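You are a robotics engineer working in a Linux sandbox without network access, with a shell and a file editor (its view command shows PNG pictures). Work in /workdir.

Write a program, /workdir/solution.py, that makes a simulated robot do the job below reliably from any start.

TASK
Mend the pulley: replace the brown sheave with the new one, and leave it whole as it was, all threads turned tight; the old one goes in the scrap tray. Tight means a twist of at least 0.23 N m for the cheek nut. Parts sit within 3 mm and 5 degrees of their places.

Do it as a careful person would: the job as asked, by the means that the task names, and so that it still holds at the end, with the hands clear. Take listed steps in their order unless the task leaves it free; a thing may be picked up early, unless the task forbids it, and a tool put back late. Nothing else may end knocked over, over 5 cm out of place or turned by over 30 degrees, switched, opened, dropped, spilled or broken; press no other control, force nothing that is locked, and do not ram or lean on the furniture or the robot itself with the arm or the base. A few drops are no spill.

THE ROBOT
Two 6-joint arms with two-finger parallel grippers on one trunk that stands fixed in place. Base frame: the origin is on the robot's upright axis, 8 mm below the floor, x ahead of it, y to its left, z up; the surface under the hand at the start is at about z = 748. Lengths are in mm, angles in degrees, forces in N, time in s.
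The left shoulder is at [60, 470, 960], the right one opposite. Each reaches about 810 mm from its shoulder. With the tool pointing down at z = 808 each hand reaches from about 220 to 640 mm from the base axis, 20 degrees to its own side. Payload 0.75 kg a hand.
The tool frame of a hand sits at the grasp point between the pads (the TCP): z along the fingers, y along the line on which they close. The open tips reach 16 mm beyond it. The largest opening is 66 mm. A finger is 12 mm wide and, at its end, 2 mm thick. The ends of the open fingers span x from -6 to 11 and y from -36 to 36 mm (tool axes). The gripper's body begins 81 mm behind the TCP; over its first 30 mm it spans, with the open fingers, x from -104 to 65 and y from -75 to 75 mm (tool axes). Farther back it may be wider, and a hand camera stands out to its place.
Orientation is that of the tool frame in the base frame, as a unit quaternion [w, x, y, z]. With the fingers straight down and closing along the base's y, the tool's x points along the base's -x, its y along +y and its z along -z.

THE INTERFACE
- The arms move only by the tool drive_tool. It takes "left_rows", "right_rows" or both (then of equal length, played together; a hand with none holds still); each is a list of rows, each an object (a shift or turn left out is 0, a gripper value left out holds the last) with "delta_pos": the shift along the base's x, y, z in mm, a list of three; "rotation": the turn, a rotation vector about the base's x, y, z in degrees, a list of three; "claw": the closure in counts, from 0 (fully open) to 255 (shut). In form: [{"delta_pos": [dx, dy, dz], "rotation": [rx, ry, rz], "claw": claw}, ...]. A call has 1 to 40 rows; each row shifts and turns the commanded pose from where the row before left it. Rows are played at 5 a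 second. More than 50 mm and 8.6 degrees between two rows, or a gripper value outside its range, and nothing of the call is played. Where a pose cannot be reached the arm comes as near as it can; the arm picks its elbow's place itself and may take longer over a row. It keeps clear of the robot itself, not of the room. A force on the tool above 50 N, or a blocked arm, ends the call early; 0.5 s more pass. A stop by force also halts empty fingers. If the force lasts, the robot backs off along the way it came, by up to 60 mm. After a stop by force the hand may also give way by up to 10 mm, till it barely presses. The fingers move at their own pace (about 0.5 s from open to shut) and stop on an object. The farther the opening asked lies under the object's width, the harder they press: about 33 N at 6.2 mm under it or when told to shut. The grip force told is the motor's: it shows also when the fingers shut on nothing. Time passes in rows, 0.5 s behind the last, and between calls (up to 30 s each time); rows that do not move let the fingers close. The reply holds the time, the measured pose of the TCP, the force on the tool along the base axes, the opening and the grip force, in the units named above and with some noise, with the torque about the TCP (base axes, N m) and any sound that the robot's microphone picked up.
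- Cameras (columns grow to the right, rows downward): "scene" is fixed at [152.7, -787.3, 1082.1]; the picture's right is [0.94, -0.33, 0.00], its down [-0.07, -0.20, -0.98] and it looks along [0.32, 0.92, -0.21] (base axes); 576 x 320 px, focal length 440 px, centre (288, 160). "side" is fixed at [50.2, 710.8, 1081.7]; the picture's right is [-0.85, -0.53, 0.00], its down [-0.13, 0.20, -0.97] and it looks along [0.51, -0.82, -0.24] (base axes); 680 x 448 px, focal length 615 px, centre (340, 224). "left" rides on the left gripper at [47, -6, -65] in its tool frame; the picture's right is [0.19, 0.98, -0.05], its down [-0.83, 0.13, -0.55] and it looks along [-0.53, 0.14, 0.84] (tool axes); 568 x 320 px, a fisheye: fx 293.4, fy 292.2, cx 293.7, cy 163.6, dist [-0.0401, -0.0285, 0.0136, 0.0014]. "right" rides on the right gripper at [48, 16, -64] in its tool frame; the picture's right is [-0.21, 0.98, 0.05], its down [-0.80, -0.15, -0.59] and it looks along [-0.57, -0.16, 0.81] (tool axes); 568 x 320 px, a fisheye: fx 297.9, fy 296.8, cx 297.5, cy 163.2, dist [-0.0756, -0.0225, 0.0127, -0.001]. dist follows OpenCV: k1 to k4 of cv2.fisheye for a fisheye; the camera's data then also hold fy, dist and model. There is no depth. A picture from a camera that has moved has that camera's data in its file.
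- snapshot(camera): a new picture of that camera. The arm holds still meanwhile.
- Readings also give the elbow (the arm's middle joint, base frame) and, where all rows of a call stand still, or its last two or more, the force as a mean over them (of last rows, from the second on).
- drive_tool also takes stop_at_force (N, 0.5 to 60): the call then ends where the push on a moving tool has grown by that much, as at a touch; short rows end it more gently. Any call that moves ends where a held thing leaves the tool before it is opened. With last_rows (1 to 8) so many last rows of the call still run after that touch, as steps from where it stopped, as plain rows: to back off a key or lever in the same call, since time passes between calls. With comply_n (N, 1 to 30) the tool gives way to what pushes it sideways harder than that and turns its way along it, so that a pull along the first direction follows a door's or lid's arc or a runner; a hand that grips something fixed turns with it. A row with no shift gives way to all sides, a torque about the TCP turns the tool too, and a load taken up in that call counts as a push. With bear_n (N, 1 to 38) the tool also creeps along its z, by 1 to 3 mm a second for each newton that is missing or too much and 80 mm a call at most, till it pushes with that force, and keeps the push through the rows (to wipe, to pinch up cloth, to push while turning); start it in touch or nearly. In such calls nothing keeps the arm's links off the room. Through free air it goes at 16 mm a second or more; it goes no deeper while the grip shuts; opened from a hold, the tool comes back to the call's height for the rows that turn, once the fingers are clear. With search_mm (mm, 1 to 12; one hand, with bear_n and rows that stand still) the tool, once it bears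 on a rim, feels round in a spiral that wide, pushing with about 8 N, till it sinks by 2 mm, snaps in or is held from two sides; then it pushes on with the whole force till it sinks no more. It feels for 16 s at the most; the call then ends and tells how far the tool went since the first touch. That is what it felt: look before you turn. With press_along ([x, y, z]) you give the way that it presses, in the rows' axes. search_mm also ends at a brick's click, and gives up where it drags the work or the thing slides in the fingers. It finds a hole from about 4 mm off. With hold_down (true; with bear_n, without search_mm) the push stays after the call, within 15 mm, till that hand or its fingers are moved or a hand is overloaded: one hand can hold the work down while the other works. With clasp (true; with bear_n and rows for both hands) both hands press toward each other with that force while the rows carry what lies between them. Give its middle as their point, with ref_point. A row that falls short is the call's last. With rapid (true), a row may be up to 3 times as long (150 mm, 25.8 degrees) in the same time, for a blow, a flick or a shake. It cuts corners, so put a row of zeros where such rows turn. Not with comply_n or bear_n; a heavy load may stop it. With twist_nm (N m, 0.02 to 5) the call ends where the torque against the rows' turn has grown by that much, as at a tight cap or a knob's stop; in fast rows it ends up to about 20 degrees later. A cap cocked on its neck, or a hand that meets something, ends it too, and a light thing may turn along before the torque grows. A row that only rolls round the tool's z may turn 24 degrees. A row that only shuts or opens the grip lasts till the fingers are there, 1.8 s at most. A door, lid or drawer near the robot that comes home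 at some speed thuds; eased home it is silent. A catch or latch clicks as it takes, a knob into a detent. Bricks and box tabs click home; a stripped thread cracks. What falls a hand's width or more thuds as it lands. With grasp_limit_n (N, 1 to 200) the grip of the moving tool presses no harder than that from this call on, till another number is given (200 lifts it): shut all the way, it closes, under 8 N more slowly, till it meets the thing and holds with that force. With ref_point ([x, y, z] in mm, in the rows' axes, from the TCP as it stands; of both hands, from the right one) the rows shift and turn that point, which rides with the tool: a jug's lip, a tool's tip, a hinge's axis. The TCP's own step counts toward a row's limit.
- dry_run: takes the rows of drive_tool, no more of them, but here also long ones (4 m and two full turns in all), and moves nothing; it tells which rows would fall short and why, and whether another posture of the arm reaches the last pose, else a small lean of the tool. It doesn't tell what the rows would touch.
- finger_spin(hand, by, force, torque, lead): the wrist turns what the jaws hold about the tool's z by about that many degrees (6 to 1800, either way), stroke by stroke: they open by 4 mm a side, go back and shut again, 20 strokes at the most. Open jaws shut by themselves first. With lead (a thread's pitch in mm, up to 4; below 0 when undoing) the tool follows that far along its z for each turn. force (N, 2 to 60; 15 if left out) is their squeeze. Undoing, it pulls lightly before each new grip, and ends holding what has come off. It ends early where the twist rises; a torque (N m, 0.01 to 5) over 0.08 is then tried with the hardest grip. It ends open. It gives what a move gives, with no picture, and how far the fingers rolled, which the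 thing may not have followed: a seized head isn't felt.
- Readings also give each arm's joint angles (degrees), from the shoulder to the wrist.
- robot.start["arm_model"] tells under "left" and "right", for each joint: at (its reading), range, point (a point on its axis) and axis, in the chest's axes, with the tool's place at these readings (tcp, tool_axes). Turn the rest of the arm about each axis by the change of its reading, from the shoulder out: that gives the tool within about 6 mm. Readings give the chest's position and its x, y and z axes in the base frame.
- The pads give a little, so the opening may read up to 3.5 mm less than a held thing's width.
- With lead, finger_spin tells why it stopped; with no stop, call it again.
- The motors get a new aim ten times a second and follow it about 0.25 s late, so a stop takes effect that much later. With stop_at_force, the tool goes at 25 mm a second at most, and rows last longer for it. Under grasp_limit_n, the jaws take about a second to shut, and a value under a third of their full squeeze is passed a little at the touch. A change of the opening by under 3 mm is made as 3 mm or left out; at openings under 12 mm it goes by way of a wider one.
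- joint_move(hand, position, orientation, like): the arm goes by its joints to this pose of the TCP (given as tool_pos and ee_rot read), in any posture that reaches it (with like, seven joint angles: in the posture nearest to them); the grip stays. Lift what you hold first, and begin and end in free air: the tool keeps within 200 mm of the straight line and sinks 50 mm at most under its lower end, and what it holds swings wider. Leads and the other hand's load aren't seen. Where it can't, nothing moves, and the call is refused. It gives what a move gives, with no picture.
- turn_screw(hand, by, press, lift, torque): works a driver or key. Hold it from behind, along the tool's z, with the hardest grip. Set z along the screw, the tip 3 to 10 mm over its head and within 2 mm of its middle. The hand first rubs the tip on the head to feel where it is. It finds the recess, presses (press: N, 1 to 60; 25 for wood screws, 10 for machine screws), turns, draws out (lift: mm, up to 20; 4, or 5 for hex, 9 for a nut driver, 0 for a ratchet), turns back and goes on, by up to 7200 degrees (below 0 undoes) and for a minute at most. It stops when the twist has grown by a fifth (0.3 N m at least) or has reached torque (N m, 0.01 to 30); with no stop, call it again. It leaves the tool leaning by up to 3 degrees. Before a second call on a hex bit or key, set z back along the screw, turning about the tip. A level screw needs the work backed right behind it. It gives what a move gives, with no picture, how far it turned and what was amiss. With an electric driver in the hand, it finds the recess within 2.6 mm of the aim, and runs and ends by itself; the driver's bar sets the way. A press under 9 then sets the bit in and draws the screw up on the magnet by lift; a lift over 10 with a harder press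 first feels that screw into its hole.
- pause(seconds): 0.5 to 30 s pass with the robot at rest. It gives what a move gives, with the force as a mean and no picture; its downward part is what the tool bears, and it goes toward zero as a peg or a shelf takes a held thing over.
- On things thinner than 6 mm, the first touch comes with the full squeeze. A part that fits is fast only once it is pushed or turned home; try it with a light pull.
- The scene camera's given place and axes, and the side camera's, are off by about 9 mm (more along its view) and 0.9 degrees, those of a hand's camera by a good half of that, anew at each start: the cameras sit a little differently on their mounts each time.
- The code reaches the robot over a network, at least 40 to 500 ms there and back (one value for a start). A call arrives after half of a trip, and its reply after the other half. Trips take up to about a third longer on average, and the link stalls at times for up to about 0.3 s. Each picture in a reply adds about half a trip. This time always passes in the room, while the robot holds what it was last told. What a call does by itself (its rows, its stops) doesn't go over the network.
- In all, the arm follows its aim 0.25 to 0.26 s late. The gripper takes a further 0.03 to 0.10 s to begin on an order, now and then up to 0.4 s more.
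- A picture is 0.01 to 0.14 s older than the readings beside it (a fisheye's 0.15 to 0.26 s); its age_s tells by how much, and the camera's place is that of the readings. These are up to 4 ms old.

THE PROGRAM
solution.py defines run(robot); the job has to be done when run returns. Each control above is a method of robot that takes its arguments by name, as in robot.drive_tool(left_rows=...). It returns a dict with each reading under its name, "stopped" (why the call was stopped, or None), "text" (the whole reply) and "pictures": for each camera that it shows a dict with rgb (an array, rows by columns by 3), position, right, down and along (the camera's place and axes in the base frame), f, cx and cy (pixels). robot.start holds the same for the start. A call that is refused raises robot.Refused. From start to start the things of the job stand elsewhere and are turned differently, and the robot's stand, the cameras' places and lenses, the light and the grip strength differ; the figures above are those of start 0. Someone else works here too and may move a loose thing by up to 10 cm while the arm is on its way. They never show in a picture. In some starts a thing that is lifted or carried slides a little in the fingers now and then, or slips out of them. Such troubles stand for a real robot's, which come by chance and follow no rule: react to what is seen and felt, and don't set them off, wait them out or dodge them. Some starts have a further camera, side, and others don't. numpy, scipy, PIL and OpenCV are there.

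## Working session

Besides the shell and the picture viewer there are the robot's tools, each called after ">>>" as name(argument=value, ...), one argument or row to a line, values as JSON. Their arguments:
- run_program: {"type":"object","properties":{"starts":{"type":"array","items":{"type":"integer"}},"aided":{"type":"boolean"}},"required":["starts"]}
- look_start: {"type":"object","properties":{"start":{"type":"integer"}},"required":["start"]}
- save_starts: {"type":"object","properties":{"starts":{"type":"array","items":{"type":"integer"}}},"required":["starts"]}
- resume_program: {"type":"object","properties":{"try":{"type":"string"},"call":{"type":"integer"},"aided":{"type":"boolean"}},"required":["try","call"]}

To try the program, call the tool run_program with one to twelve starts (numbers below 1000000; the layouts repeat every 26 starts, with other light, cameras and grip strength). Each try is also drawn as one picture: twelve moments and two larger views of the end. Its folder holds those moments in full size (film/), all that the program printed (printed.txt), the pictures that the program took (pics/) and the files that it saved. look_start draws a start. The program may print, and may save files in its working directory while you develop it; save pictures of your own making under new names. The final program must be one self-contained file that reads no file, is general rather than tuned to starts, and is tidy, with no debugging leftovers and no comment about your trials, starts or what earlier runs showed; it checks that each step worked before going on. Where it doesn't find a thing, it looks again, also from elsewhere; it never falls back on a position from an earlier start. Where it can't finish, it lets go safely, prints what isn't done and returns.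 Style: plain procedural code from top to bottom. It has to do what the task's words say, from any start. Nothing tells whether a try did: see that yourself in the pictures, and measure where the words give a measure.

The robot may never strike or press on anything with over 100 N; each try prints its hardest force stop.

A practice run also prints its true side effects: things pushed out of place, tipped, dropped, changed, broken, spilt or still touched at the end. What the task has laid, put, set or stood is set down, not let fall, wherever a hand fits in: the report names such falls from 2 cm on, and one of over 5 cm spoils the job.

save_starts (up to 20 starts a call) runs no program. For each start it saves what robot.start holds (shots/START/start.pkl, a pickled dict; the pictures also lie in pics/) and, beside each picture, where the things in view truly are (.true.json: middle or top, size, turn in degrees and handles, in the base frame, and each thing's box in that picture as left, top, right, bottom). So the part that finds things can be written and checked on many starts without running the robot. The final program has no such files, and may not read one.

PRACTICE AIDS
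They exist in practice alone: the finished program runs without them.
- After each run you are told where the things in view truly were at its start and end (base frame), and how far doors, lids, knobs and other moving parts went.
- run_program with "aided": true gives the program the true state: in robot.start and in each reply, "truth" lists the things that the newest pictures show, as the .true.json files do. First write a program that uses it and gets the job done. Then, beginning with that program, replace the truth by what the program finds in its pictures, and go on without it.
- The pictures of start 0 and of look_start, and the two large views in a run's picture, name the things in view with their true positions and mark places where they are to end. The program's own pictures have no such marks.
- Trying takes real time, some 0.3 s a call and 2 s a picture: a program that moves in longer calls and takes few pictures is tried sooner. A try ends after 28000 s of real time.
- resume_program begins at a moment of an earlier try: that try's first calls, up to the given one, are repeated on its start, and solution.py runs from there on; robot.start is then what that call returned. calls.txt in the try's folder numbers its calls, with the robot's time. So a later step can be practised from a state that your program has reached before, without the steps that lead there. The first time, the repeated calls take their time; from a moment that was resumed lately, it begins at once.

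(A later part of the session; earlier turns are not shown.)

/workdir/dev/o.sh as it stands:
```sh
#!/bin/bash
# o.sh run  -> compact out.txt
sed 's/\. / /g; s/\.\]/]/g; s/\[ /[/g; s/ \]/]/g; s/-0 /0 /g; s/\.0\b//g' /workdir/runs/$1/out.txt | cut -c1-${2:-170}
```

>>> run_program(
  starts=[2,3,5,7,9,14,20,24],
)

```text
start 2: the program crashed; ended at 166 s after 96 calls; force stops 0; side effects: none; picture: runs/011_start2/film.png
truly, at the start (base frame, mm): new sheave middle [465.0, 155.0, 757.0], turned 66.0 degrees; divider disc middle [440.0, -78.0, 791.0], turned -84.0 degrees; black sheave middle [440.0, -78.0, 805.0], turned -84.0 degrees; lifting eye middle [451.0, -187.0, 791.0], turned -84.0 degrees; upper cheek middle [443.0, -111.0, 823.0], turned -84.0 degrees; cheek nut middle [440.0, -78.0, 826.0], turned 147.0 degrees; cheek nut middle [448.0, -158.0, 825.0], turned 108.0 degrees; brown sheave middle [440.0, -78.0, 777.0], turned -84.0 degrees; pulley scrap top [430.0, -395.0, 751.0], turned -145.0 degrees; scrap tray middle [430.0, -395.0, 762.0], turned -145.0 degrees; pulley parts board middle [394.0, -411.0, 747.0], turned -90.0 degrees; pulley spanner middle [323.0, -411.0, 760.0], turned -90.0 degrees; pulley frame middle [443.0, -111.0, 797.0], turned -84.0 degrees; pulley parts board middle [462.0, 150.0, 746.0], turned -87.0 degrees; pulley jig middle [445.0, -128.0, 752.0], turned -84.0 degrees; leaflet middle [760.0, -226.0, 870.0], turned -84.0 degrees
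truly, at the end (base frame, mm): new sheave middle [465.0, 155.0, 757.0], turned 66.0 degrees; divider disc middle [440.0, -78.0, 791.0], turned -84.0 degrees; black sheave middle [440.0, -78.0, 805.0], turned -84.0 degrees; lifting eye middle [451.0, -187.0, 791.0], turned -84.0 degrees; upper cheek middle [443.0, -111.0, 823.0], turned -84.0 degrees; cheek nut middle [440.0, -78.0, 826.0], turned 147.0 degrees; cheek nut middle [448.0, -158.0, 825.0], turned 108.0 degrees; brown sheave middle [440.0, -78.0, 777.0], turned -84.0 degrees; pulley scrap top [430.0, -395.0, 751.0], turned -145.0 degrees; pulley frame middle [443.0, -111.0, 797.0], turned -84.0 degrees; green work t-shirt middle [479.0, 415.0, 779.0], its own corners (two of the hem, then the upper outer ends) [[347.0, 469.0, 739.0], [481.0, 433.0, 739.0], [387.0, 345.0, 740.0], [416.0, 499.0, 739.0]], the middle of its top edge [617.0, 394.0, 747.0], 13% lying open; pulley jig middle [445.0, -128.0, 752.0], turned -84.0 degrees; pulley parts board middle [462.0, 150.0, 746.0], turned -87.0 degrees; pulley spanner middle [323.0, -411.0, 760.0], turned -90.0 degrees; scrap tray middle [430.0, -395.0, 762.0], turned -145.0 degrees; pulley parts board middle [394.0, -411.0, 747.0], turned -90.0 degrees
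False 165.4
Traceback (most recent call last):
  File "solution.py", line 679, in _main
    try: fn(_wrap(robot))
         ~~^^^^^^^^^^^^^^
  File "solution.py", line 688, in body
    P,R=W['pulley']
        ~^^^^^^^^^^
KeyError: 'pulley'

Traceback (most recent call last):
  File "solution.py", line 707, in run
    def run(robot): _main(robot,body)
                    ~~~~~^^^^^^^^^^^^
  File "solution.py", line 679, in _main
    try: fn(_wrap(robot))
         ~~^^^^^^^^^^^^^^
  File "solution.py", line 688, in body
    P,R=W['pulley']
        ~^^^^^^^^^^
KeyError: 'pulley'

start 3: the program crashed; ended at 140 s after 80 calls; force stops 0; side effects: none; picture: runs/011_start3/film.png
truly, at the start (base frame, mm): new sheave middle [323.0, 260.0, 758.0], turned 53.0 degrees; divider disc middle [449.0, 86.0, 792.0], turned -83.0 degrees; black sheave middle [449.0, 86.0, 806.0], turned -83.0 degrees; lifting eye middle [462.0, -23.0, 792.0], turned -83.0 degrees; upper cheek middle [453.0, 53.0, 824.0], turned -83.0 degrees; cheek nut middle [449.0, 86.0, 825.0], turned -83.0 degrees; cheek nut middle [458.0, 6.0, 827.0], turned -19.0 degrees; brown sheave middle [449.0, 86.0, 778.0], turned -83.0 degrees; pulley scrap top [515.0, -200.0, 752.0], turned -44.0 degrees; pulley parts board middle [416.0, 282.0, 747.0], turned -83.0 degrees; pulley frame middle [453.0, 53.0, 798.0], turned -83.0 degrees; pulley spanner middle [398.0, -247.0, 761.0], turned -76.0 degrees; pulley parts board middle [466.0, -230.0, 748.0], turned -76.0 degrees; pulley jig middle [455.0, 36.0, 753.0], turned -83.0 degrees; scrap tray middle [515.0, -200.0, 763.0], turned -44.0 degrees; leaflet middle [711.0, 56.0, 872.0], turned -84.0 degrees
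truly, at the end (base frame, mm): new sheave middle [323.0, 260.0, 758.0], turned 53.0 degrees; divider disc middle [449.0, 86.0, 792.0], turned -83.0 degrees; black sheave middle [449.0, 86.0, 806.0], turned -83.0 degrees; lifting eye middle [462.0, -23.0, 792.0], turned -83.0 degrees; upper cheek middle [453.0, 53.0, 824.0], turned -83.0 degrees; cheek nut middle [458.0, 6.0, 827.0], turned -19.0 degrees; brown sheave middle [449.0, 86.0, 778.0], turned -83.0 degrees; pulley scrap top [515.0, -200.0, 752.0], turned -44.0 degrees; pulley parts board middle [416.0, 282.0, 747.0], turned -83.0 degrees; pulley frame middle [453.0, 53.0, 798.0], turned -83.0 degrees; pulley spanner middle [398.0, -247.0, 761.0], turned -76.0 degrees; pulley jig middle [455.0, 36.0, 753.0], turned -83.0 degrees; green work t-shirt middle [363.0, 581.0, 780.0], its own corners (two of the hem, then the upper outer ends) [[223.0, 608.0, 741.0], [362.0, 599.0, 740.0], [287.0, 495.0, 742.0], [285.0, 651.0, 740.0]], the middle of its top edge [503.0, 589.0, 748.0], 13% lying open; pulley parts board middle [466.0, -230.0, 748.0], turned -76.0 degrees; scrap tray middle [515.0, -200.0, 763.0], turned -44.0 degrees
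False 139.8
Traceback (most recent call last):
  File "solution.py", line 679, in _main
    try: fn(_wrap(robot))
         ~~^^^^^^^^^^^^^^
  File "solution.py", line 688, in body
    P,R=W['pulley']
        ~^^^^^^^^^^
KeyError: 'pulley'

Traceback (most recent call last):
  File "solution.py", line 707, in run
    def run(robot): _main(robot,body)
                    ~~~~~^^^^^^^^^^^^
  File "solution.py", line 679, in _main
    try: fn(_wrap(robot))
         ~~^^^^^^^^^^^^^^
  File "solution.py", line 688, in body
    P,R=W['pulley']
        ~^^^^^^^^^^
KeyError: 'pulley'

start 5: the program crashed; ended at 67 s after 36 calls; force stops 0; side effects: none; picture: runs/011_start5/film.png
truly, at the start (base frame, mm): new sheave middle [455.0, 226.0, 752.0], turned 171.0 degrees; divider disc middle [491.0, 104.0, 786.0], turned -89.0 degrees; black sheave middle [491.0, 104.0, 800.0], turned -89.0 degrees; lifting eye middle [492.0, -6.0, 786.0], turned -89.0 degrees; upper cheek middle [491.0, 71.0, 818.0], turned -89.0 degrees; cheek nut middle [491.0, 104.0, 819.0], turned -89.0 degrees; cheek nut middle [492.0, 24.0, 819.0], turned -89.0 degrees; brown sheave middle [491.0, 104.0, 772.0], turned -89.0 degrees; pulley scrap top [482.0, -192.0, 746.0], turned 76.0 degrees; pulley spanner middle [380.0, -194.0, 754.0], turned -96.0 degrees; scrap tray middle [482.0, -192.0, 757.0], turned 76.0 degrees; pulley parts board middle [450.0, -201.0, 742.0], turned -96.0 degrees; pulley frame middle [491.0, 71.0, 792.0], turned -89.0 degrees; pulley parts board middle [487.0, 324.0, 741.0], turned -100.0 degrees; pulley jig middle [492.0, 54.0, 747.0], turned -89.0 degrees
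truly, at the end (base frame, mm): new sheave middle [455.0, 226.0, 752.0], turned 171.0 degrees; divider disc middle [491.0, 104.0, 786.0], turned -89.0 degrees; black sheave middle [491.0, 104.0, 800.0], turned -89.0 degrees; lifting eye middle [492.0, -6.0, 786.0], turned -89.0 degrees; upper cheek middle [491.0, 71.0, 818.0], turned -89.0 degrees; cheek nut middle [491.0, 104.0, 819.0], turned -89.0 degrees; cheek nut middle [492.0, 24.0, 819.0], turned -89.0 degrees; brown sheave middle [491.0, 104.0, 772.0], turned -89.0 degrees; pulley scrap top [482.0, -192.0, 746.0], turned 76.0 degrees; pulley spanner middle [380.0, -194.0, 754.0], turned -96.0 degrees; pulley parts board middle [487.0, 324.0, 741.0], turned -100.0 degrees; pulley parts board middle [450.0, -201.0, 742.0], turned -96.0 degrees; scrap tray middle [482.0, -192.0, 757.0], turned 76.0 degrees; pulley frame middle [491.0, 71.0, 792.0], turned -89.0 degrees; pulley jig middle [492.0, 54.0, 747.0], turned -89.0 degrees; green work t-shirt middle [517.0, 603.0, 774.0], its own corners (two of the hem, then the upper outer ends) [[384.0, 655.0, 734.0], [518.0, 621.0, 734.0], [427.0, 531.0, 735.0], [452.0, 685.0, 734.0]], the middle of its top edge [656.0, 586.0, 742.0], 13% lying open
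False 66.5
Traceback (most recent call last):
  File "solution.py", line 679, in _main
    try: fn(_wrap(robot))
         ~~^^^^^^^^^^^^^^
  File "solution.py", line 688, in body
    P,R=W['pulley']
        ~^^^^^^^^^^
KeyError: 'pulley'

Traceback (most recent call last):
  File "solution.py", line 707, in run
    def run(robot): _main(robot,body)
                    ~~~~~^^^^^^^^^^^^
  File "solution.py", line 679, in _main
    try: fn(_wrap(robot))
         ~~^^^^^^^^^^^^^^
  File "solution.py", line 688, in body
    P,R=W['pulley']
        ~^^^^^^^^^^
KeyError: 'pulley'

start 7: the program ran to its end; ended at 152 s after 74 calls; force stops 0; side effects: none; picture: runs/011_start7/film.png
truly, at the start (base frame, mm): new sheave middle [471.0, 87.0, 754.0], turned -29.0 degrees; divider disc middle [508.0, -55.0, 788.0], turned -92.0 degrees; black sheave middle [508.0, -55.0, 802.0], turned -92.0 degrees; lifting eye middle [504.0, -165.0, 788.0], turned -92.0 degrees; upper cheek middle [507.0, -88.0, 820.0], turned -92.0 degrees; cheek nut middle [508.0, -55.0, 823.0], turned -101.0 degrees; cheek nut middle [505.0, -135.0, 823.0], turned -150.0 degrees; brown sheave middle [508.0, -55.0, 774.0], turned -92.0 degrees; pulley scrap top [558.0, -364.0, 748.0], turned -97.0 degrees; pulley parts board middle [477.0, 180.0, 743.0], turned -95.0 degrees; pulley frame middle [507.0, -88.0, 794.0], turned -92.0 degrees; pulley jig middle [506.0, -105.0, 749.0], turned -92.0 degrees; pulley spanner middle [424.0, -369.0, 756.0], turned -93.0 degrees; pulley parts board middle [494.0, -373.0, 744.0], turned -93.0 degrees; scrap tray middle [558.0, -364.0, 759.0], turned -97.0 degrees
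truly, at the end (base frame, mm): new sheave middle [471.0, 87.0, 754.0], turned -29.0 degrees; divider disc middle [508.0, -55.0, 788.0], turned -92.0 degrees; black sheave middle [508.0, -55.0, 802.0], turned -92.0 degrees; lifting eye middle [504.0, -165.0, 788.0], turned -92.0 degrees; upper cheek middle [507.0, -87.0, 820.0], turned -92.0 degrees; cheek nut middle [508.0, -55.0, 823.0], turned -101.0 degrees; cheek nut middle [505.0, -135.0, 823.0], turned -150.0 degrees; brown sheave middle [508.0, -55.0, 774.0], turned -92.0 degrees; pulley scrap top [558.0, -364.0, 748.0], turned -97.0 degrees; pulley spanner middle [424.0, -369.0, 756.0], turned -93.0 degrees; pulley parts board middle [477.0, 180.0, 743.0], turned -95.0 degrees; pulley parts board middle [494.0, -373.0, 744.0], turned -93.0 degrees; scrap tray middle [558.0, -364.0, 759.0], turned -97.0 degrees; green work t-shirt middle [505.0, 450.0, 776.0], its own corners (two of the hem, then the upper outer ends) [[371.0, 500.0, 736.0], [506.0, 468.0, 736.0], [416.0, 378.0, 737.0], [439.0, 532.0, 736.0]], the middle of its top edge [644.0, 435.0, 744.0], 13% lying open; pulley frame middle [507.0, -88.0, 794.0], turned -92.0 degrees; pulley jig middle [506.0, -105.0, 749.0], turned -92.0 degrees
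True 102.3

start 9: the program crashed; ended at 141 s after 72 calls; force stops 0; side effects: none; picture: runs/011_start9/film.png
truly, at the start (base frame, mm): new sheave middle [408.0, 307.0, 755.0], turned 120.0 degrees; divider disc middle [466.0, 103.0, 789.0], turned -104.0 degrees; black sheave middle [466.0, 103.0, 803.0], turned -104.0 degrees; lifting eye middle [440.0, -4.0, 789.0], turned -104.0 degrees; upper cheek middle [459.0, 71.0, 821.0], turned -104.0 degrees; cheek nut middle [466.0, 103.0, 824.0], turned 121.0 degrees; cheek nut middle [447.0, 25.0, 822.0], turned -104.0 degrees; brown sheave middle [466.0, 103.0, 775.0], turned -104.0 degrees; pulley scrap top [485.0, -223.0, 749.0], turned -56.0 degrees; pulley frame middle [459.0, 71.0, 795.0], turned -104.0 degrees; pulley spanner middle [376.0, -230.0, 758.0], turned -92.0 degrees; pulley jig middle [455.0, 54.0, 750.0], turned -104.0 degrees; pulley parts board middle [446.0, -232.0, 745.0], turned -92.0 degrees; pulley parts board middle [466.0, 327.0, 744.0], turned -88.0 degrees; scrap tray middle [485.0, -223.0, 760.0], turned -56.0 degrees
truly, at the end (base frame, mm): new sheave middle [408.0, 307.0, 755.0], turned 120.0 degrees; divider disc middle [466.0, 103.0, 789.0], turned -104.0 degrees; black sheave middle [466.0, 103.0, 803.0], turned -104.0 degrees; lifting eye middle [440.0, -4.0, 789.0], turned -104.0 degrees; upper cheek middle [459.0, 71.0, 821.0], turned -104.0 degrees; cheek nut middle [466.0, 103.0, 824.0], turned 121.0 degrees; cheek nut middle [447.0, 25.0, 822.0], turned -104.0 degrees; brown sheave middle [466.0, 103.0, 775.0], turned -104.0 degrees; pulley scrap top [485.0, -223.0, 749.0], turned -56.0 degrees; pulley parts board middle [466.0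, 327.0, 744.0], turned -88.0 degrees; pulley spanner middle [376.0, -230.0, 758.0], turned -92.0 degrees; pulley frame middle [459.0, 71.0, 795.0], turned -104.0 degrees; pulley jig middle [455.0, 54.0, 750.0], turned -104.0 degrees; pulley parts board middle [446.0, -232.0, 745.0], turned -92.0 degrees; scrap tray middle [485.0, -223.0, 760.0], turned -56.0 degrees; green work t-shirt middle [432.0, 595.0, 777.0], its own corners (two of the hem, then the upper outer ends) [[295.0, 633.0, 738.0], [432.0, 613.0, 737.0], [350.0, 515.0, 739.0], [359.0, 671.0, 737.0]], the middle of its top edge [572.0, 592.0, 745.0], 13% lying open
False 140.7
Traceback (most recent call last):
  File "solution.py", line 679, in _main
    try: fn(_wrap(robot))
         ~~^^^^^^^^^^^^^^
  File "solution.py", line 688, in body
    P,R=W['pulley']
        ~^^^^^^^^^^
KeyError: 'pulley'

Traceback (most recent call last):
  File "solution.py", line 707, in run
    def run(robot): _main(robot,body)
                    ~~~~~^^^^^^^^^^^^
  File "solution.py", line 679, in _main
    try: fn(_wrap(robot))
         ~~^^^^^^^^^^^^^^
  File "solution.py", line 688, in body
    P,R=W['pulley']
        ~^^^^^^^^^^
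KeyError: 'pulley'

start 14: the program crashed; ended at 109 s after 58 calls; force stops 0; side effects: none; picture: runs/011_start14/film.png
truly, at the start (base frame, mm): new sheave middle [485.0, 263.0, 755.0], turned 177.0 degrees; divider disc middle [446.0, 110.0, 789.0], turned -94.0 degrees; black sheave middle [446.0, 110.0, 803.0], turned -94.0 degrees; lifting eye middle [439.0, 1.0, 789.0], turned -94.0 degrees; upper cheek middle [444.0, 78.0, 821.0], turned -94.0 degrees; cheek nut middle [446.0, 110.0, 823.0], turned 115.0 degrees; cheek nut middle [441.0, 30.0, 822.0], turned -94.0 degrees; brown sheave middle [446.0, 110.0, 775.0], turned -94.0 degrees; pulley scrap top [517.0, -195.0, 749.0], turned -38.0 degrees; pulley frame middle [444.0, 78.0, 795.0], turned -94.0 degrees; pulley spanner middle [399.0, -201.0, 758.0], turned -92.0 degrees; pulley jig middle [443.0, 61.0, 750.0], turned -94.0 degrees; pulley parts board middle [469.0, -204.0, 745.0], turned -92.0 degrees; pulley parts board middle [454.0, 355.0, 744.0], turned -90.0 degrees; scrap tray middle [517.0, -195.0, 760.0], turned -38.0 degrees
truly, at the end (base frame, mm): new sheave middle [485.0, 263.0, 755.0], turned 177.0 degrees; divider disc middle [446.0, 110.0, 789.0], turned -94.0 degrees; black sheave middle [446.0, 110.0, 803.0], turned -94.0 degrees; lifting eye middle [439.0, 1.0, 789.0], turned -94.0 degrees; upper cheek middle [444.0, 78.0, 821.0], turned -94.0 degrees; cheek nut middle [446.0, 110.0, 823.0], turned 115.0 degrees; cheek nut middle [441.0, 30.0, 822.0], turned -94.0 degrees; brown sheave middle [446.0, 110.0, 775.0], turned -94.0 degrees; pulley scrap top [517.0, -195.0, 749.0], turned -38.0 degrees; pulley parts board middle [454.0, 355.0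, 744.0], turned -90.0 degrees; pulley spanner middle [399.0, -201.0, 758.0], turned -92.0 degrees; pulley frame middle [444.0, 78.0, 795.0], turned -94.0 degrees; pulley jig middle [443.0, 61.0, 750.0], turned -94.0 degrees; pulley parts board middle [469.0, -204.0, 745.0], turned -92.0 degrees; scrap tray middle [517.0, -195.0, 760.0], turned -38.0 degrees; green work t-shirt middle [427.0, 612.0, 777.0], its own corners (two of the hem, then the upper outer ends) [[289.0, 650.0, 738.0], [426.0, 631.0, 737.0], [344.0, 532.0, 739.0], [354.0, 688.0, 737.0]], the middle of its top edge [567.0, 610.0, 745.0], 13% lying open
False 108.7
Traceback (most recent call last):
  File "solution.py", line 679, in _main
    try: fn(_wrap(robot))
         ~~^^^^^^^^^^^^^^
  File "solution.py", line 688, in body
    P,R=W['pulley']
        ~^^^^^^^^^^
KeyError: 'pulley'

Traceback (most recent call last):
  File "solution.py", line 707, in run
    def run(robot): _main(robot,body)
                    ~~~~~^^^^^^^^^^^^
  File "solution.py", line 679, in _main
    try: fn(_wrap(robot))
         ~~^^^^^^^^^^^^^^
  File "solution.py", line 688, in body
    P,R=W['pulley']
        ~^^^^^^^^^^
KeyError: 'pulley'

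start 20: the program crashed; ended at 204 s after 94 calls; force stops 0; side effects: none; picture: runs/011_start20/film.png
truly, at the start (base frame, mm): new sheave middle [385.0, 102.0, 754.0], turned 96.0 degrees; divider disc middle [425.0, -69.0, 788.0], turned -85.0 degrees; black sheave middle [425.0, -69.0, 802.0], turned -85.0 degrees; lifting eye middle [435.0, -178.0, 788.0], turned -85.0 degrees; upper cheek middle [428.0, -101.0, 821.0], turned -85.0 degrees; cheek nut middle [425.0, -69.0, 821.0], turned -85.0 degrees; cheek nut middle [433.0, -148.0, 822.0], turned 28.0 degrees; brown sheave middle [425.0, -69.0, 774.0], turned -85.0 degrees; pulley scrap top [455.0, -430.0, 748.0], turned -144.0 degrees; scrap tray middle [455.0, -430.0, 759.0], turned -144.0 degrees; pulley parts board middle [405.0, -410.0, 745.0], turned -90.0 degrees; pulley spanner middle [335.0, -410.0, 757.0], turned -90.0 degrees; pulley frame middle [428.0, -101.0, 794.0], turned -85.0 degrees; pulley jig middle [430.0, -118.0, 750.0], turned -85.0 degrees; leaflet middle [729.0, -276.0, 868.0], turned -101.0 degrees; pulley parts board middle [482.0, 144.0, 744.0], turned -97.0 degrees
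truly, at the end (base frame, mm): new sheave middle [385.0, 102.0, 754.0], turned 96.0 degrees; divider disc middle [425.0, -69.0, 788.0], turned -85.0 degrees; black sheave middle [425.0, -69.0, 802.0], turned -85.0 degrees; lifting eye middle [435.0, -178.0, 788.0], turned -85.0 degrees; upper cheek middle [428.0, -101.0, 821.0], turned -85.0 degrees; cheek nut middle [425.0, -69.0, 821.0], turned -85.0 degrees; cheek nut middle [433.0, -148.0, 822.0], turned 28.0 degrees; brown sheave middle [425.0, -69.0, 774.0], turned -85.0 degrees; pulley scrap top [455.0, -430.0, 748.0], turned -144.0 degrees; leaflet middle [729.0, -276.0, 868.0], turned -101.0 degrees; scrap tray middle [455.0, -430.0, 759.0], turned -144.0 degrees; pulley parts board middle [405.0, -410.0, 745.0], turned -90.0 degrees; green work t-shirt middle [494.0, 420.0, 776.0], its own corners (two of the hem, then the upper outer ends) [[364.0, 478.0, 737.0], [497.0, 438.0, 737.0], [401.0, 353.0, 738.0], [433.0, 506.0, 736.0]], the middle of its top edge [632.0, 397.0, 744.0], 13% lying open; pulley frame middle [428.0, -101.0, 794.0], turned -85.0 degrees; pulley spanner middle [335.0, -410.0, 757.0], turned -90.0 degrees; pulley jig middle [430.0, -118.0, 750.0], turned -85.0 degrees
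False 202.8
Traceback (most recent call last):
  File "solution.py", line 679, in _main
    try: fn(_wrap(robot))
         ~~^^^^^^^^^^^^^^
  File "solution.py", line 688, in body
    P,R=W['pulley']
        ~^^^^^^^^^^
KeyError: 'pulley'

Traceback (most recent call last):
  File "solution.py", line 707, in run
    def run(robot): _main(robot,body)
                    ~~~~~^^^^^^^^^^^^
  File "solution.py", line 679, in _main
    try: fn(_wrap(robot))
         ~~^^^^^^^^^^^^^^
  File "solution.py", line 688, in body
    P,R=W['pulley']
        ~^^^^^^^^^^
KeyError: 'pulley'

start 24: the program crashed; ended at 46 s after 24 calls; force stops 0; side effects: none; picture: runs/011_start24/film.png
truly, at the start (base frame, mm): new sheave middle [316.0, 215.0, 763.0], turned -35.0 degrees; divider disc middle [488.0, 131.0, 801.0], turned -94.0 degrees; black sheave middle [488.0, 131.0, 815.0], turned -94.0 degrees; lifting eye middle [480.0, 22.0, 801.0], turned -94.0 degrees; upper cheek middle [486.0, 99.0, 833.0], turned -94.0 degrees; cheek nut middle [488.0, 131.0, 835.0], turned 92.0 degrees; cheek nut middle [482.0, 51.0, 837.0], turned -144.0 degrees; brown sheave middle [488.0, 131.0, 787.0], turned -94.0 degrees; pulley scrap top [578.0, -199.0, 761.0], turned -110.0 degrees; pulley frame middle [486.0, 99.0, 807.0], turned -94.0 degrees; pulley jig middle [485.0, 82.0, 762.0], turned -94.0 degrees; pulley spanner middle [468.0, -201.0, 770.0], turned -78.0 degrees; pulley parts board middle [460.0, 365.0, 756.0], turned -90.0 degrees; pulley parts board middle [536.0, -186.0, 757.0], turned -78.0 degrees; scrap tray middle [578.0, -199.0, 772.0], turned -110.0 degrees
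truly, at the end (base frame, mm): new sheave middle [316.0, 215.0, 763.0], turned -35.0 degrees; divider disc middle [488.0, 131.0, 801.0], turned -94.0 degrees; black sheave middle [488.0, 131.0, 815.0], turned -94.0 degrees; lifting eye middle [480.0, 22.0, 801.0], turned -94.0 degrees; upper cheek middle [486.0, 99.0, 833.0], turned -94.0 degrees; cheek nut middle [488.0, 131.0, 835.0], turned 92.0 degrees; cheek nut middle [482.0, 51.0, 837.0], turned -144.0 degrees; brown sheave middle [488.0, 131.0, 787.0], turned -94.0 degrees; pulley scrap top [578.0, -199.0, 761.0], turned -110.0 degrees; pulley parts board middle [460.0, 365.0, 756.0], turned -90.0 degrees; pulley spanner middle [468.0, -201.0, 770.0], turned -78.0 degrees; pulley frame middle [486.0, 99.0, 807.0], turned -94.0 degrees; pulley jig middle [485.0, 82.0, 762.0], turned -94.0 degrees; pulley parts board middle [536.0, -186.0, 757.0], turned -78.0 degrees; scrap tray middle [578.0, -199.0, 772.0], turned -110.0 degrees; green work t-shirt middle [445.0, 627.0, 789.0], its own corners (two of the hem, then the upper outer ends) [[307.0, 661.0, 750.0], [444.0, 645.0, 749.0], [365.0, 545.0, 751.0], [370.0, 701.0, 749.0]], the middle of its top edge [585.0, 628.0, 757.0], 13% lying open
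False 46.3
Traceback (most recent call last):
  File "solution.py", line 679, in _main
    try: fn(_wrap(robot))
         ~~^^^^^^^^^^^^^^
  File "solution.py", line 688, in body
    P,R=W['pulley']
        ~^^^^^^^^^^
KeyError: 'pulley'

Traceback (most recent call last):
  File "solution.py", line 707, in run
    def run(robot): _main(robot,body)
                    ~~~~~^^^^^^^^^^^^
  File "solution.py", line 679, in _main
    try: fn(_wrap(robot))
         ~~^^^^^^^^^^^^^^
  File "solution.py", line 688, in body
    P,R=W['pulley']
        ~^^^^^^^^^^
KeyError: 'pulley'
```

```bash
cd /workdir; for r in $(ls runs | grep ^011); do dev/o.sh $r 200 | grep -v "real time" | head -5; done
```

```text
[58] Traceback (most recent call last): File "solution.py", line 679, in _main try: fn(_wrap(robot)) ~~^^^^^^^^^^^^^^ File "solution.py", line 688, in body P,R=W['pulley'] ~^^^^^^^^^^ KeyError: 'pulle
[96] Traceback (most recent call last): File "solution.py", line 679, in _main try: fn(_wrap(robot)) ~~^^^^^^^^^^^^^^ File "solution.py", line 688, in body P,R=W['pulley'] ~^^^^^^^^^^ KeyError: 'pulle
[94] Traceback (most recent call last): File "solution.py", line 679, in _main try: fn(_wrap(robot)) ~~^^^^^^^^^^^^^^ File "solution.py", line 688, in body P,R=W['pulley'] ~^^^^^^^^^^ KeyError: 'pulle
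[24] Traceback (most recent call last): File "solution.py", line 679, in _main try: fn(_wrap(robot)) ~~^^^^^^^^^^^^^^ File "solution.py", line 688, in body P,R=W['pulley'] ~^^^^^^^^^^ KeyError: 'pulle
[80] Traceback (most recent call last): File "solution.py", line 679, in _main try: fn(_wrap(robot)) ~~^^^^^^^^^^^^^^ File "solution.py", line 688, in body P,R=W['pulley'] ~^^^^^^^^^^ KeyError: 'pulle
[36] Traceback (most recent call last): File "solution.py", line 679, in _main try: fn(_wrap(robot)) ~~^^^^^^^^^^^^^^ File "solution.py", line 688, in body P,R=W['pulley'] ~^^^^^^^^^^ KeyError: 'pulle
[49] calibrated 17 0.83 [500.91 -55.06 816.21] -92.26 [0.9 0.2 -0.1 -2 1.5 0.8 2.9 1.8 1.6 -0.3 0.1 0.3] [0 0.1 -0.2 -0.1 2.1 0.6 2.8 -0.7 2.8 0.5 -0.3 0.2]
[73] touch right 6 [0.5 0.1 0.5] [-0.5 -0.7 1] [0.6 0 0.8] [1 0.3 0.7] [0.9 0.2 0.7] [1.3 0.5 0.3]
[72] Traceback (most recent call last): File "solution.py", line 679, in _main try: fn(_wrap(robot)) ~~^^^^^^^^^^^^^^ File "solution.py", line 688, in body P,R=W['pulley'] ~^^^^^^^^^^ KeyError: 'pulle
```

```bash
cd /workdir && ls . src dev runs && wc -l src/* dev/* 2>/dev/null | tail -40 && cat src/a_arm.py
```

```text
.:
dev
pics
runs
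shots
solution.py
src
start0
view

dev:
build.py
cal.pkl
cal0.py
cal1.py
cam.py
cmdfit.py
cmdfit2.py
cmdfit3.py
devlog.py
fing.pkl
fing0.py
fing1.py
fit0.py
kin.py
lib.py
m0.py
m1.py
m2.py
m3.py
o.sh
ph2.py
pk.py
probe_head.py
sfm.pkl
sfm.py
sheet.py
t1.py
t2.py
t3.py
t4.py
tab.py

runs:
003_start0
004_start0
005_start0
005_start1
005_start17
006_start11
007_start3
008_start1
009_start17
010_start0
010_start1
010_start17
011_start14
011_start2
011_start20
011_start24
011_start3
011_start5
011_start7
011_start9

src:
a_arm.py
b_see.py
c_cal.py
     270 src/a_arm.py
     226 src/b_see.py
     152 src/c_cal.py
      11 dev/build.py
      21 dev/cal.pkl
       9 dev/cal0.py
      27 dev/cal1.py
      23 dev/cam.py
      27 dev/cmdfit.py
      24 dev/cmdfit2.py
      33 dev/cmdfit3.py
      32 dev/devlog.py
      11 dev/fing.pkl
      73 dev/fing0.py
      36 dev/fing1.py
      68 dev/fit0.py
      37 dev/kin.py
      41 dev/lib.py
      22 dev/m0.py
      11 dev/m1.py
      28 dev/m2.py
      11 dev/m3.py
       3 dev/o.sh
      37 dev/ph2.py
      10 dev/pk.py
      37 dev/probe_head.py
  105257 dev/sfm.pkl
      70 dev/sfm.py
      16 dev/sheet.py
      19 dev/t1.py
      20 dev/t2.py
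      89 dev/t3.py
      20 dev/t4.py
      17 dev/tab.py
  106788 total
"""Mend the pulley: take it apart, swap the brown sheave for the new one, build it up again."""
import cv2
import numpy as np
from scipy.ndimage import gaussian_filter1d
from scipy.optimize import least_squares
from scipy.spatial.transform import Rotation

RAD = np.pi / 180
UP = np.array([0.0, 0.0, 1.0])
JOINTS = [0, 1, 3, 4, 5, 6]
PLAY = np.array([0.1, 1.0, 0.42, 0.08, 0.2, 0.06])    # how far a joint trails its aim, degrees
GIVE = np.array([0.3, 0.39, 0.23, 0.4, 0.4, 1.0])     # degrees for each N m
FINE = np.array([0.03, 0.04, 0.05, 0.08, 0.08, 0.3])  # joint errors that are left alone

REACH = 570.0  # from shoulder to wrist; farther out the elbow is too straight to work well
BENCH = 748.0  # rough height of the bench, until it is measured
SPAN = 80.0    # from the sheaves' post to the eye's post

# A finger in the tool frame, y counted from half the opening: slices (z, x range, y range) and sharp edges.
FINGER = [(16, (-1.3, 8.5), (0, 2)), (-12, (-11.5, 14.1), (2, 14.2)), (-35, (-20, 19), (4, 26)), (-62, (-30, 25), (4, 50))]
FINGER_EDGES = [((-1.3, -0.1, 16), (8.5, -0.1, 16), 5, (0, 0, 1)), ((-1.3, -0.1, 16), (-11.5, 2.75, -12), 8, (-1, 0, 0)),
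                ((-11.5, 2.75, -12), (-19.9, 5.1, -35), 5, (-1, 0, 0)), ((8.5, 2.0, 16), (14.1, 14.2, -12), 9, (1, 0, 0))]
# Distance, swing about the upright, tilt and jaw opening of the views that calibrate an arm.
CALIBRATION_VIEWS = [(160, 0, (0, 0), 30), (85, 10, (0, 14), 66), (80, 80, (0, 0), 66), (85, 155, (10, 0), 40),
                     (150, 100, (15, -10), 40), (80, 0, (14, -14), 20), (140, -70, (10, 12), 20),
                     (80, -150, (0, 0), 50), (70, -70, (0, 0), 50)]
YELLOW = (0.4, 0.6, -1.0)
RED = (1.0, -1.0, 0.0)

W = {}      # what is known about the robot and the work
ARMS = {}


def turn(vector):
    """Rotation matrix of a rotation vector in degrees."""
    return cv2.Rodrigues(np.asarray(vector, float) * RAD)[0]


def turn_of(matrix):
    """Rotation vector, in degrees, of a rotation matrix."""
    return Rotation.from_matrix(matrix).as_rotvec(degrees=True)


def length(vector):
    return np.linalg.norm(vector, axis=-1)


def unit(vector):
    vector = np.asarray(vector, float)
    return vector / (length(vector)[..., None] + 1e-12)


def bearing(vector):
    return np.arctan2(vector[1], vector[0]) / RAD


def heading(angle):
    return np.array([np.cos(angle * RAD), np.sin(angle * RAD), 0.0])


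def wrap(angle, period=360):
    return (angle + period / 2) % period - period / 2


# ---------------------------------------------------------------- the arms

def forward(hand, q):
    """Tool position, tool axes and Jacobian (per degree) at joint angles q."""
    arm = ARMS[hand]
    rot, shift, axes, points = np.eye(3), np.zeros(3), [], []
    for axis, point, angle in zip(arm["axis"], arm["point"], q - arm["at"]):
        axes.append(rot @ axis)
        points.append(rot @ point + shift)
        rot = rot @ turn(axis * angle)
        shift = points[-1] - rot @ point
    pos = rot @ arm["tcp"] + shift
    axes = np.array(axes)
    return pos, rot @ arm["tool"], np.vstack([np.cross(axes, pos - points).T * RAD, axes.T])


def inverse(hand, pos, rot, q):
    """Joint angles near q that give this tool pose."""
    q = np.array(q, float)
    for _ in range(60):
        p, r, jac = forward(hand, q)
        miss = np.r_[pos - p, turn_of(rot @ r.T)]
        if abs(miss).max() < 0.005:
            break
        step = np.linalg.solve(jac.T @ jac + 1e-4 * np.eye(6), jac.T @ miss)
        q += step * min(1, 15 / (abs(step).max() + 1e-9))
    return q


def sag(hand, q, press=0.0):
    """How far the aim of each joint must lie from its angle to bear the arm's weight and to press down."""
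    return forward(hand, q)[2][2] * ([0, 0.13, 0.06, 0, 0.1, 0] - press * GIVE / RAD / 1000)


def take_readings(reply):
    W["reply"] = reply
    for hand, arm in ARMS.items():
        q = np.array(reply[hand + "_joint angles"], float)[JOINTS]
        pos, rot, jac = forward(hand, q)
        jac = jac[:3]
        q = q + jac.T @ np.linalg.solve(jac @ jac.T + np.eye(3), reply[hand + "_tool_pos"] - pos)
        arm["q"] = q
        arm["force"] = np.array(reply.get(hand + "_mean force", reply[hand + "_wrist_force"]), float)
        arm["torque"] = np.array(reply[hand + "_torque"], float)
        arm["opening"] = float(reply[hand + "_opening"])


def joint_torques(hand):
    """The motors' torques that lie behind the force reading."""
    arm = ARMS[hand]
    _, rot, jac = forward(hand, arm["q"])
    moment = np.cross(-0.2 * rot[:, 2], arm["force"]) + arm["torque"]
    return jac[:3].T @ arm["force"] / RAD / 1000 + jac[3:].T @ moment


def reckon_aim(hand):
    """Work out the commanded pose from the motors' torques, after the robot has set it itself."""
    arm = ARMS[hand]
    arm["aim"] = arm["q"] + sag(hand, arm["q"]) + arm["bias"] - GIVE * joint_torques(hand)
    arm["way"] = np.zeros(6)


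def set_up(robot):
    W.clear()
    W["robot"] = robot
    chest = np.array(robot.start["chest position"], float)
    axes = Rotation.from_matrix(np.array(robot.start["chest axes"]).T).as_matrix()
    for hand, model in robot.start["arm_model"].items():
        ARMS[hand] = {
            "at": np.array(model["at"])[JOINTS], "range": np.array(model["range"])[JOINTS],
            "point": np.array(model["point"])[JOINTS] @ axes.T + chest,
            "axis": unit(np.array(model["axis"])[JOINTS]) @ axes.T,
            "tcp": axes @ model["tcp"] + chest,
            "tool": axes @ Rotation.from_matrix(np.array(model["tool_axes"]).T).as_matrix(),
            "zero": np.zeros(6), "skew": np.zeros(6), "bias": np.zeros(6), "play": PLAY.copy()}
    take_readings(robot.start)
    for hand in ARMS:
        reckon_aim(hand)


def joints(hand):
    """True joint angles: the readings plus the calibrated zero errors."""
    return ARMS[hand]["q"] + ARMS[hand]["zero"]


def tool(hand):
    return forward(hand, joints(hand))[:2]


def claw_for(opening):
    return float(np.clip(255 * (1 - opening / 66), 0, 255))


def play(hand, steps, learn=0.0, press=0.0, **options):
    """Drive through steps: true joint angles, jaw openings, or None for a rest.

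    Each joint is led by its friction and by what it takes to press down with so many newtons.
    In free air, a share of what the joints miss is learnt for the next move.
    """
    arm = ARMS[hand]
    before = last = q = arm["q"]
    pos, rot, _ = forward(hand, arm["aim"])
    way, rows = np.zeros(6), []
    for step in steps:
        if np.ndim(step) == 0:
            rows.append({"delta_pos": [0, 0, 0]} if step is None else {"claw": claw_for(step)})
            continue
        q = step - arm["zero"]
        moving = abs(q - last) > FINE
        way = np.where(moving, np.sign(q - last), way)
        last = np.where(moving, q, last)
        arm["aim"] = q + sag(hand, q, press) + arm["bias"] + way * arm["play"]
        p, r, _ = forward(hand, arm["aim"])
        shift, twist = p - pos, turn_of(r @ rot.T)
        parts = int(max(length(shift) / 48, length(twist) / (25.5 if options.get("rapid") else 8.5))) + 1
        rows += [{"delta_pos": (shift / parts).tolist(), "rotation": (twist / parts).tolist()}] * parts
        pos, rot = p, r
    for first in range(0, len(rows), 40):
        reply = W["robot"].drive_tool(**{hand + "_rows": rows[first:first + 40]}, **options)
        take_readings(reply)
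        if reply["stopped"] or any("out of reach" in key for key in reply):
            reckon_aim(hand)
            return reply["stopped"] or "out of reach"
    miss = learn * np.clip(q - arm["q"], -0.7, 0.7) * ((way != 0) | (abs(arm["q"] - before) > FINE))
    share = np.where(way * arm["way"] < 0, 0.4, 0.1)
    wider = np.clip(arm["play"] + share * way * miss, 0.5 * PLAY, 1.6 * PLAY) - arm["play"]
    arm["play"] += wider
    arm["bias"] = np.clip(arm["bias"] + miss - way * wider, -1.2, 1.2)
    arm["way"] = np.where(way != 0, way, arm["way"])
    return None


def posture(hand, pos, rot):
    """Elbow-up joint angles for a tool pose."""
    arm = ARMS[hand]
    base = arm["point"][0]
    sense = arm["axis"][0][2]
    q = np.array([arm["at"][0], 25, 75, 0, 70, 0.0])
    q[0] += sense * wrap(bearing(pos - base) - bearing(arm["point"][4] - base))
    _, r, jac = forward(hand, q)
    q[5] = turn_of(rot @ r.T) @ jac[3:, 5]
    q = inverse(hand, pos, rot, q)
    q[5] = wrap(q[5])
    return q


def line(hand, start, pos, rot, step=30):
    """Joint angles along a straight line of the TCP from the joint angles start to a pose."""
    end = posture(hand, pos, rot)
    origin = forward(hand, start)[0]
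    probe = [forward(hand, start + (end - start) * t)[1] for t in np.linspace(0, 1, 5)]
    swing = 4 * max(length(turn_of(b @ a.T)) for a, b in zip(probe, probe[1:]))
    count = int(max(length(pos - origin) / step, swing / 7.5)) + 1
    path = []
    for t in np.arange(1, count + 1) / count:
        q = start + (end - start) * t
        path.append(inverse(hand, origin + (pos - origin) * t, forward(hand, q)[1], q))
    return path


def move(hand, pos, rot, within=8.0, step=35, opening=None):
    """Go straight to a true tool pose in free air and correct until the TCP is that near."""
    jaws = [] if opening is None or abs(opening - ARMS[hand]["opening"]) < 3 else [opening]
    for attempt in range(6):
        stopped = play(hand, jaws + line(hand, joints(hand), pos, rot, step) + [None], learn=0.5)
        jaws = []
        p, r = tool(hand)
        near = length((p - pos) * [1, 1, 0.5]) < within * (1 + attempt / 5)
        if stopped or (near and length(turn_of(r @ rot.T)) < 1 + within / 2):
            break
    return stopped


def stretch(hand, pos, rot):
    """How far the wrist lies from the shoulder in a tool pose."""
    return length(pos - 200 * rot[:, 2] - ARMS[hand]["point"][1])


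def outward(hand, point):
    return bearing(point - ARMS[hand]["point"][0])


def nearest_hand(point):
    return min(ARMS, key=lambda hand: length(point - ARMS[hand]["point"][0]))


def travel(hand, pos, rot, height, opening=None):
    """Go to a tool pose by a way that keeps the TCP at least that high."""
    here, axes = tool(hand)
    corners = [(np.r_[pos[:2], max(pos[2], height)], rot)]
    if here[2] < height - 5:
        corners.insert(0, (np.r_[here[:2], height], axes))
    if pos[2] < height - 1:
        corners.append((pos, rot))
    steps, q = [], joints(hand)
    for k, corner in enumerate(corners):
        steps += line(hand, q, *corner, step=35 if length((corner[0] - forward(hand, q)[0])[:2]) > 5 else 20)
        q = steps[-1]
        if opening is not None and k == 0 and abs(opening - ARMS[hand]["opening"]) > 3:
            steps.append(opening)
    return play(hand, steps + [None], learn=0.5)


def grip_axes(yaw, lean=0.0):
    """Tool axes with the fingers leaning toward the bearing yaw and closing across it."""
    return turn([0, 0, yaw]) @ turn([0, 180 - lean, 0])
```

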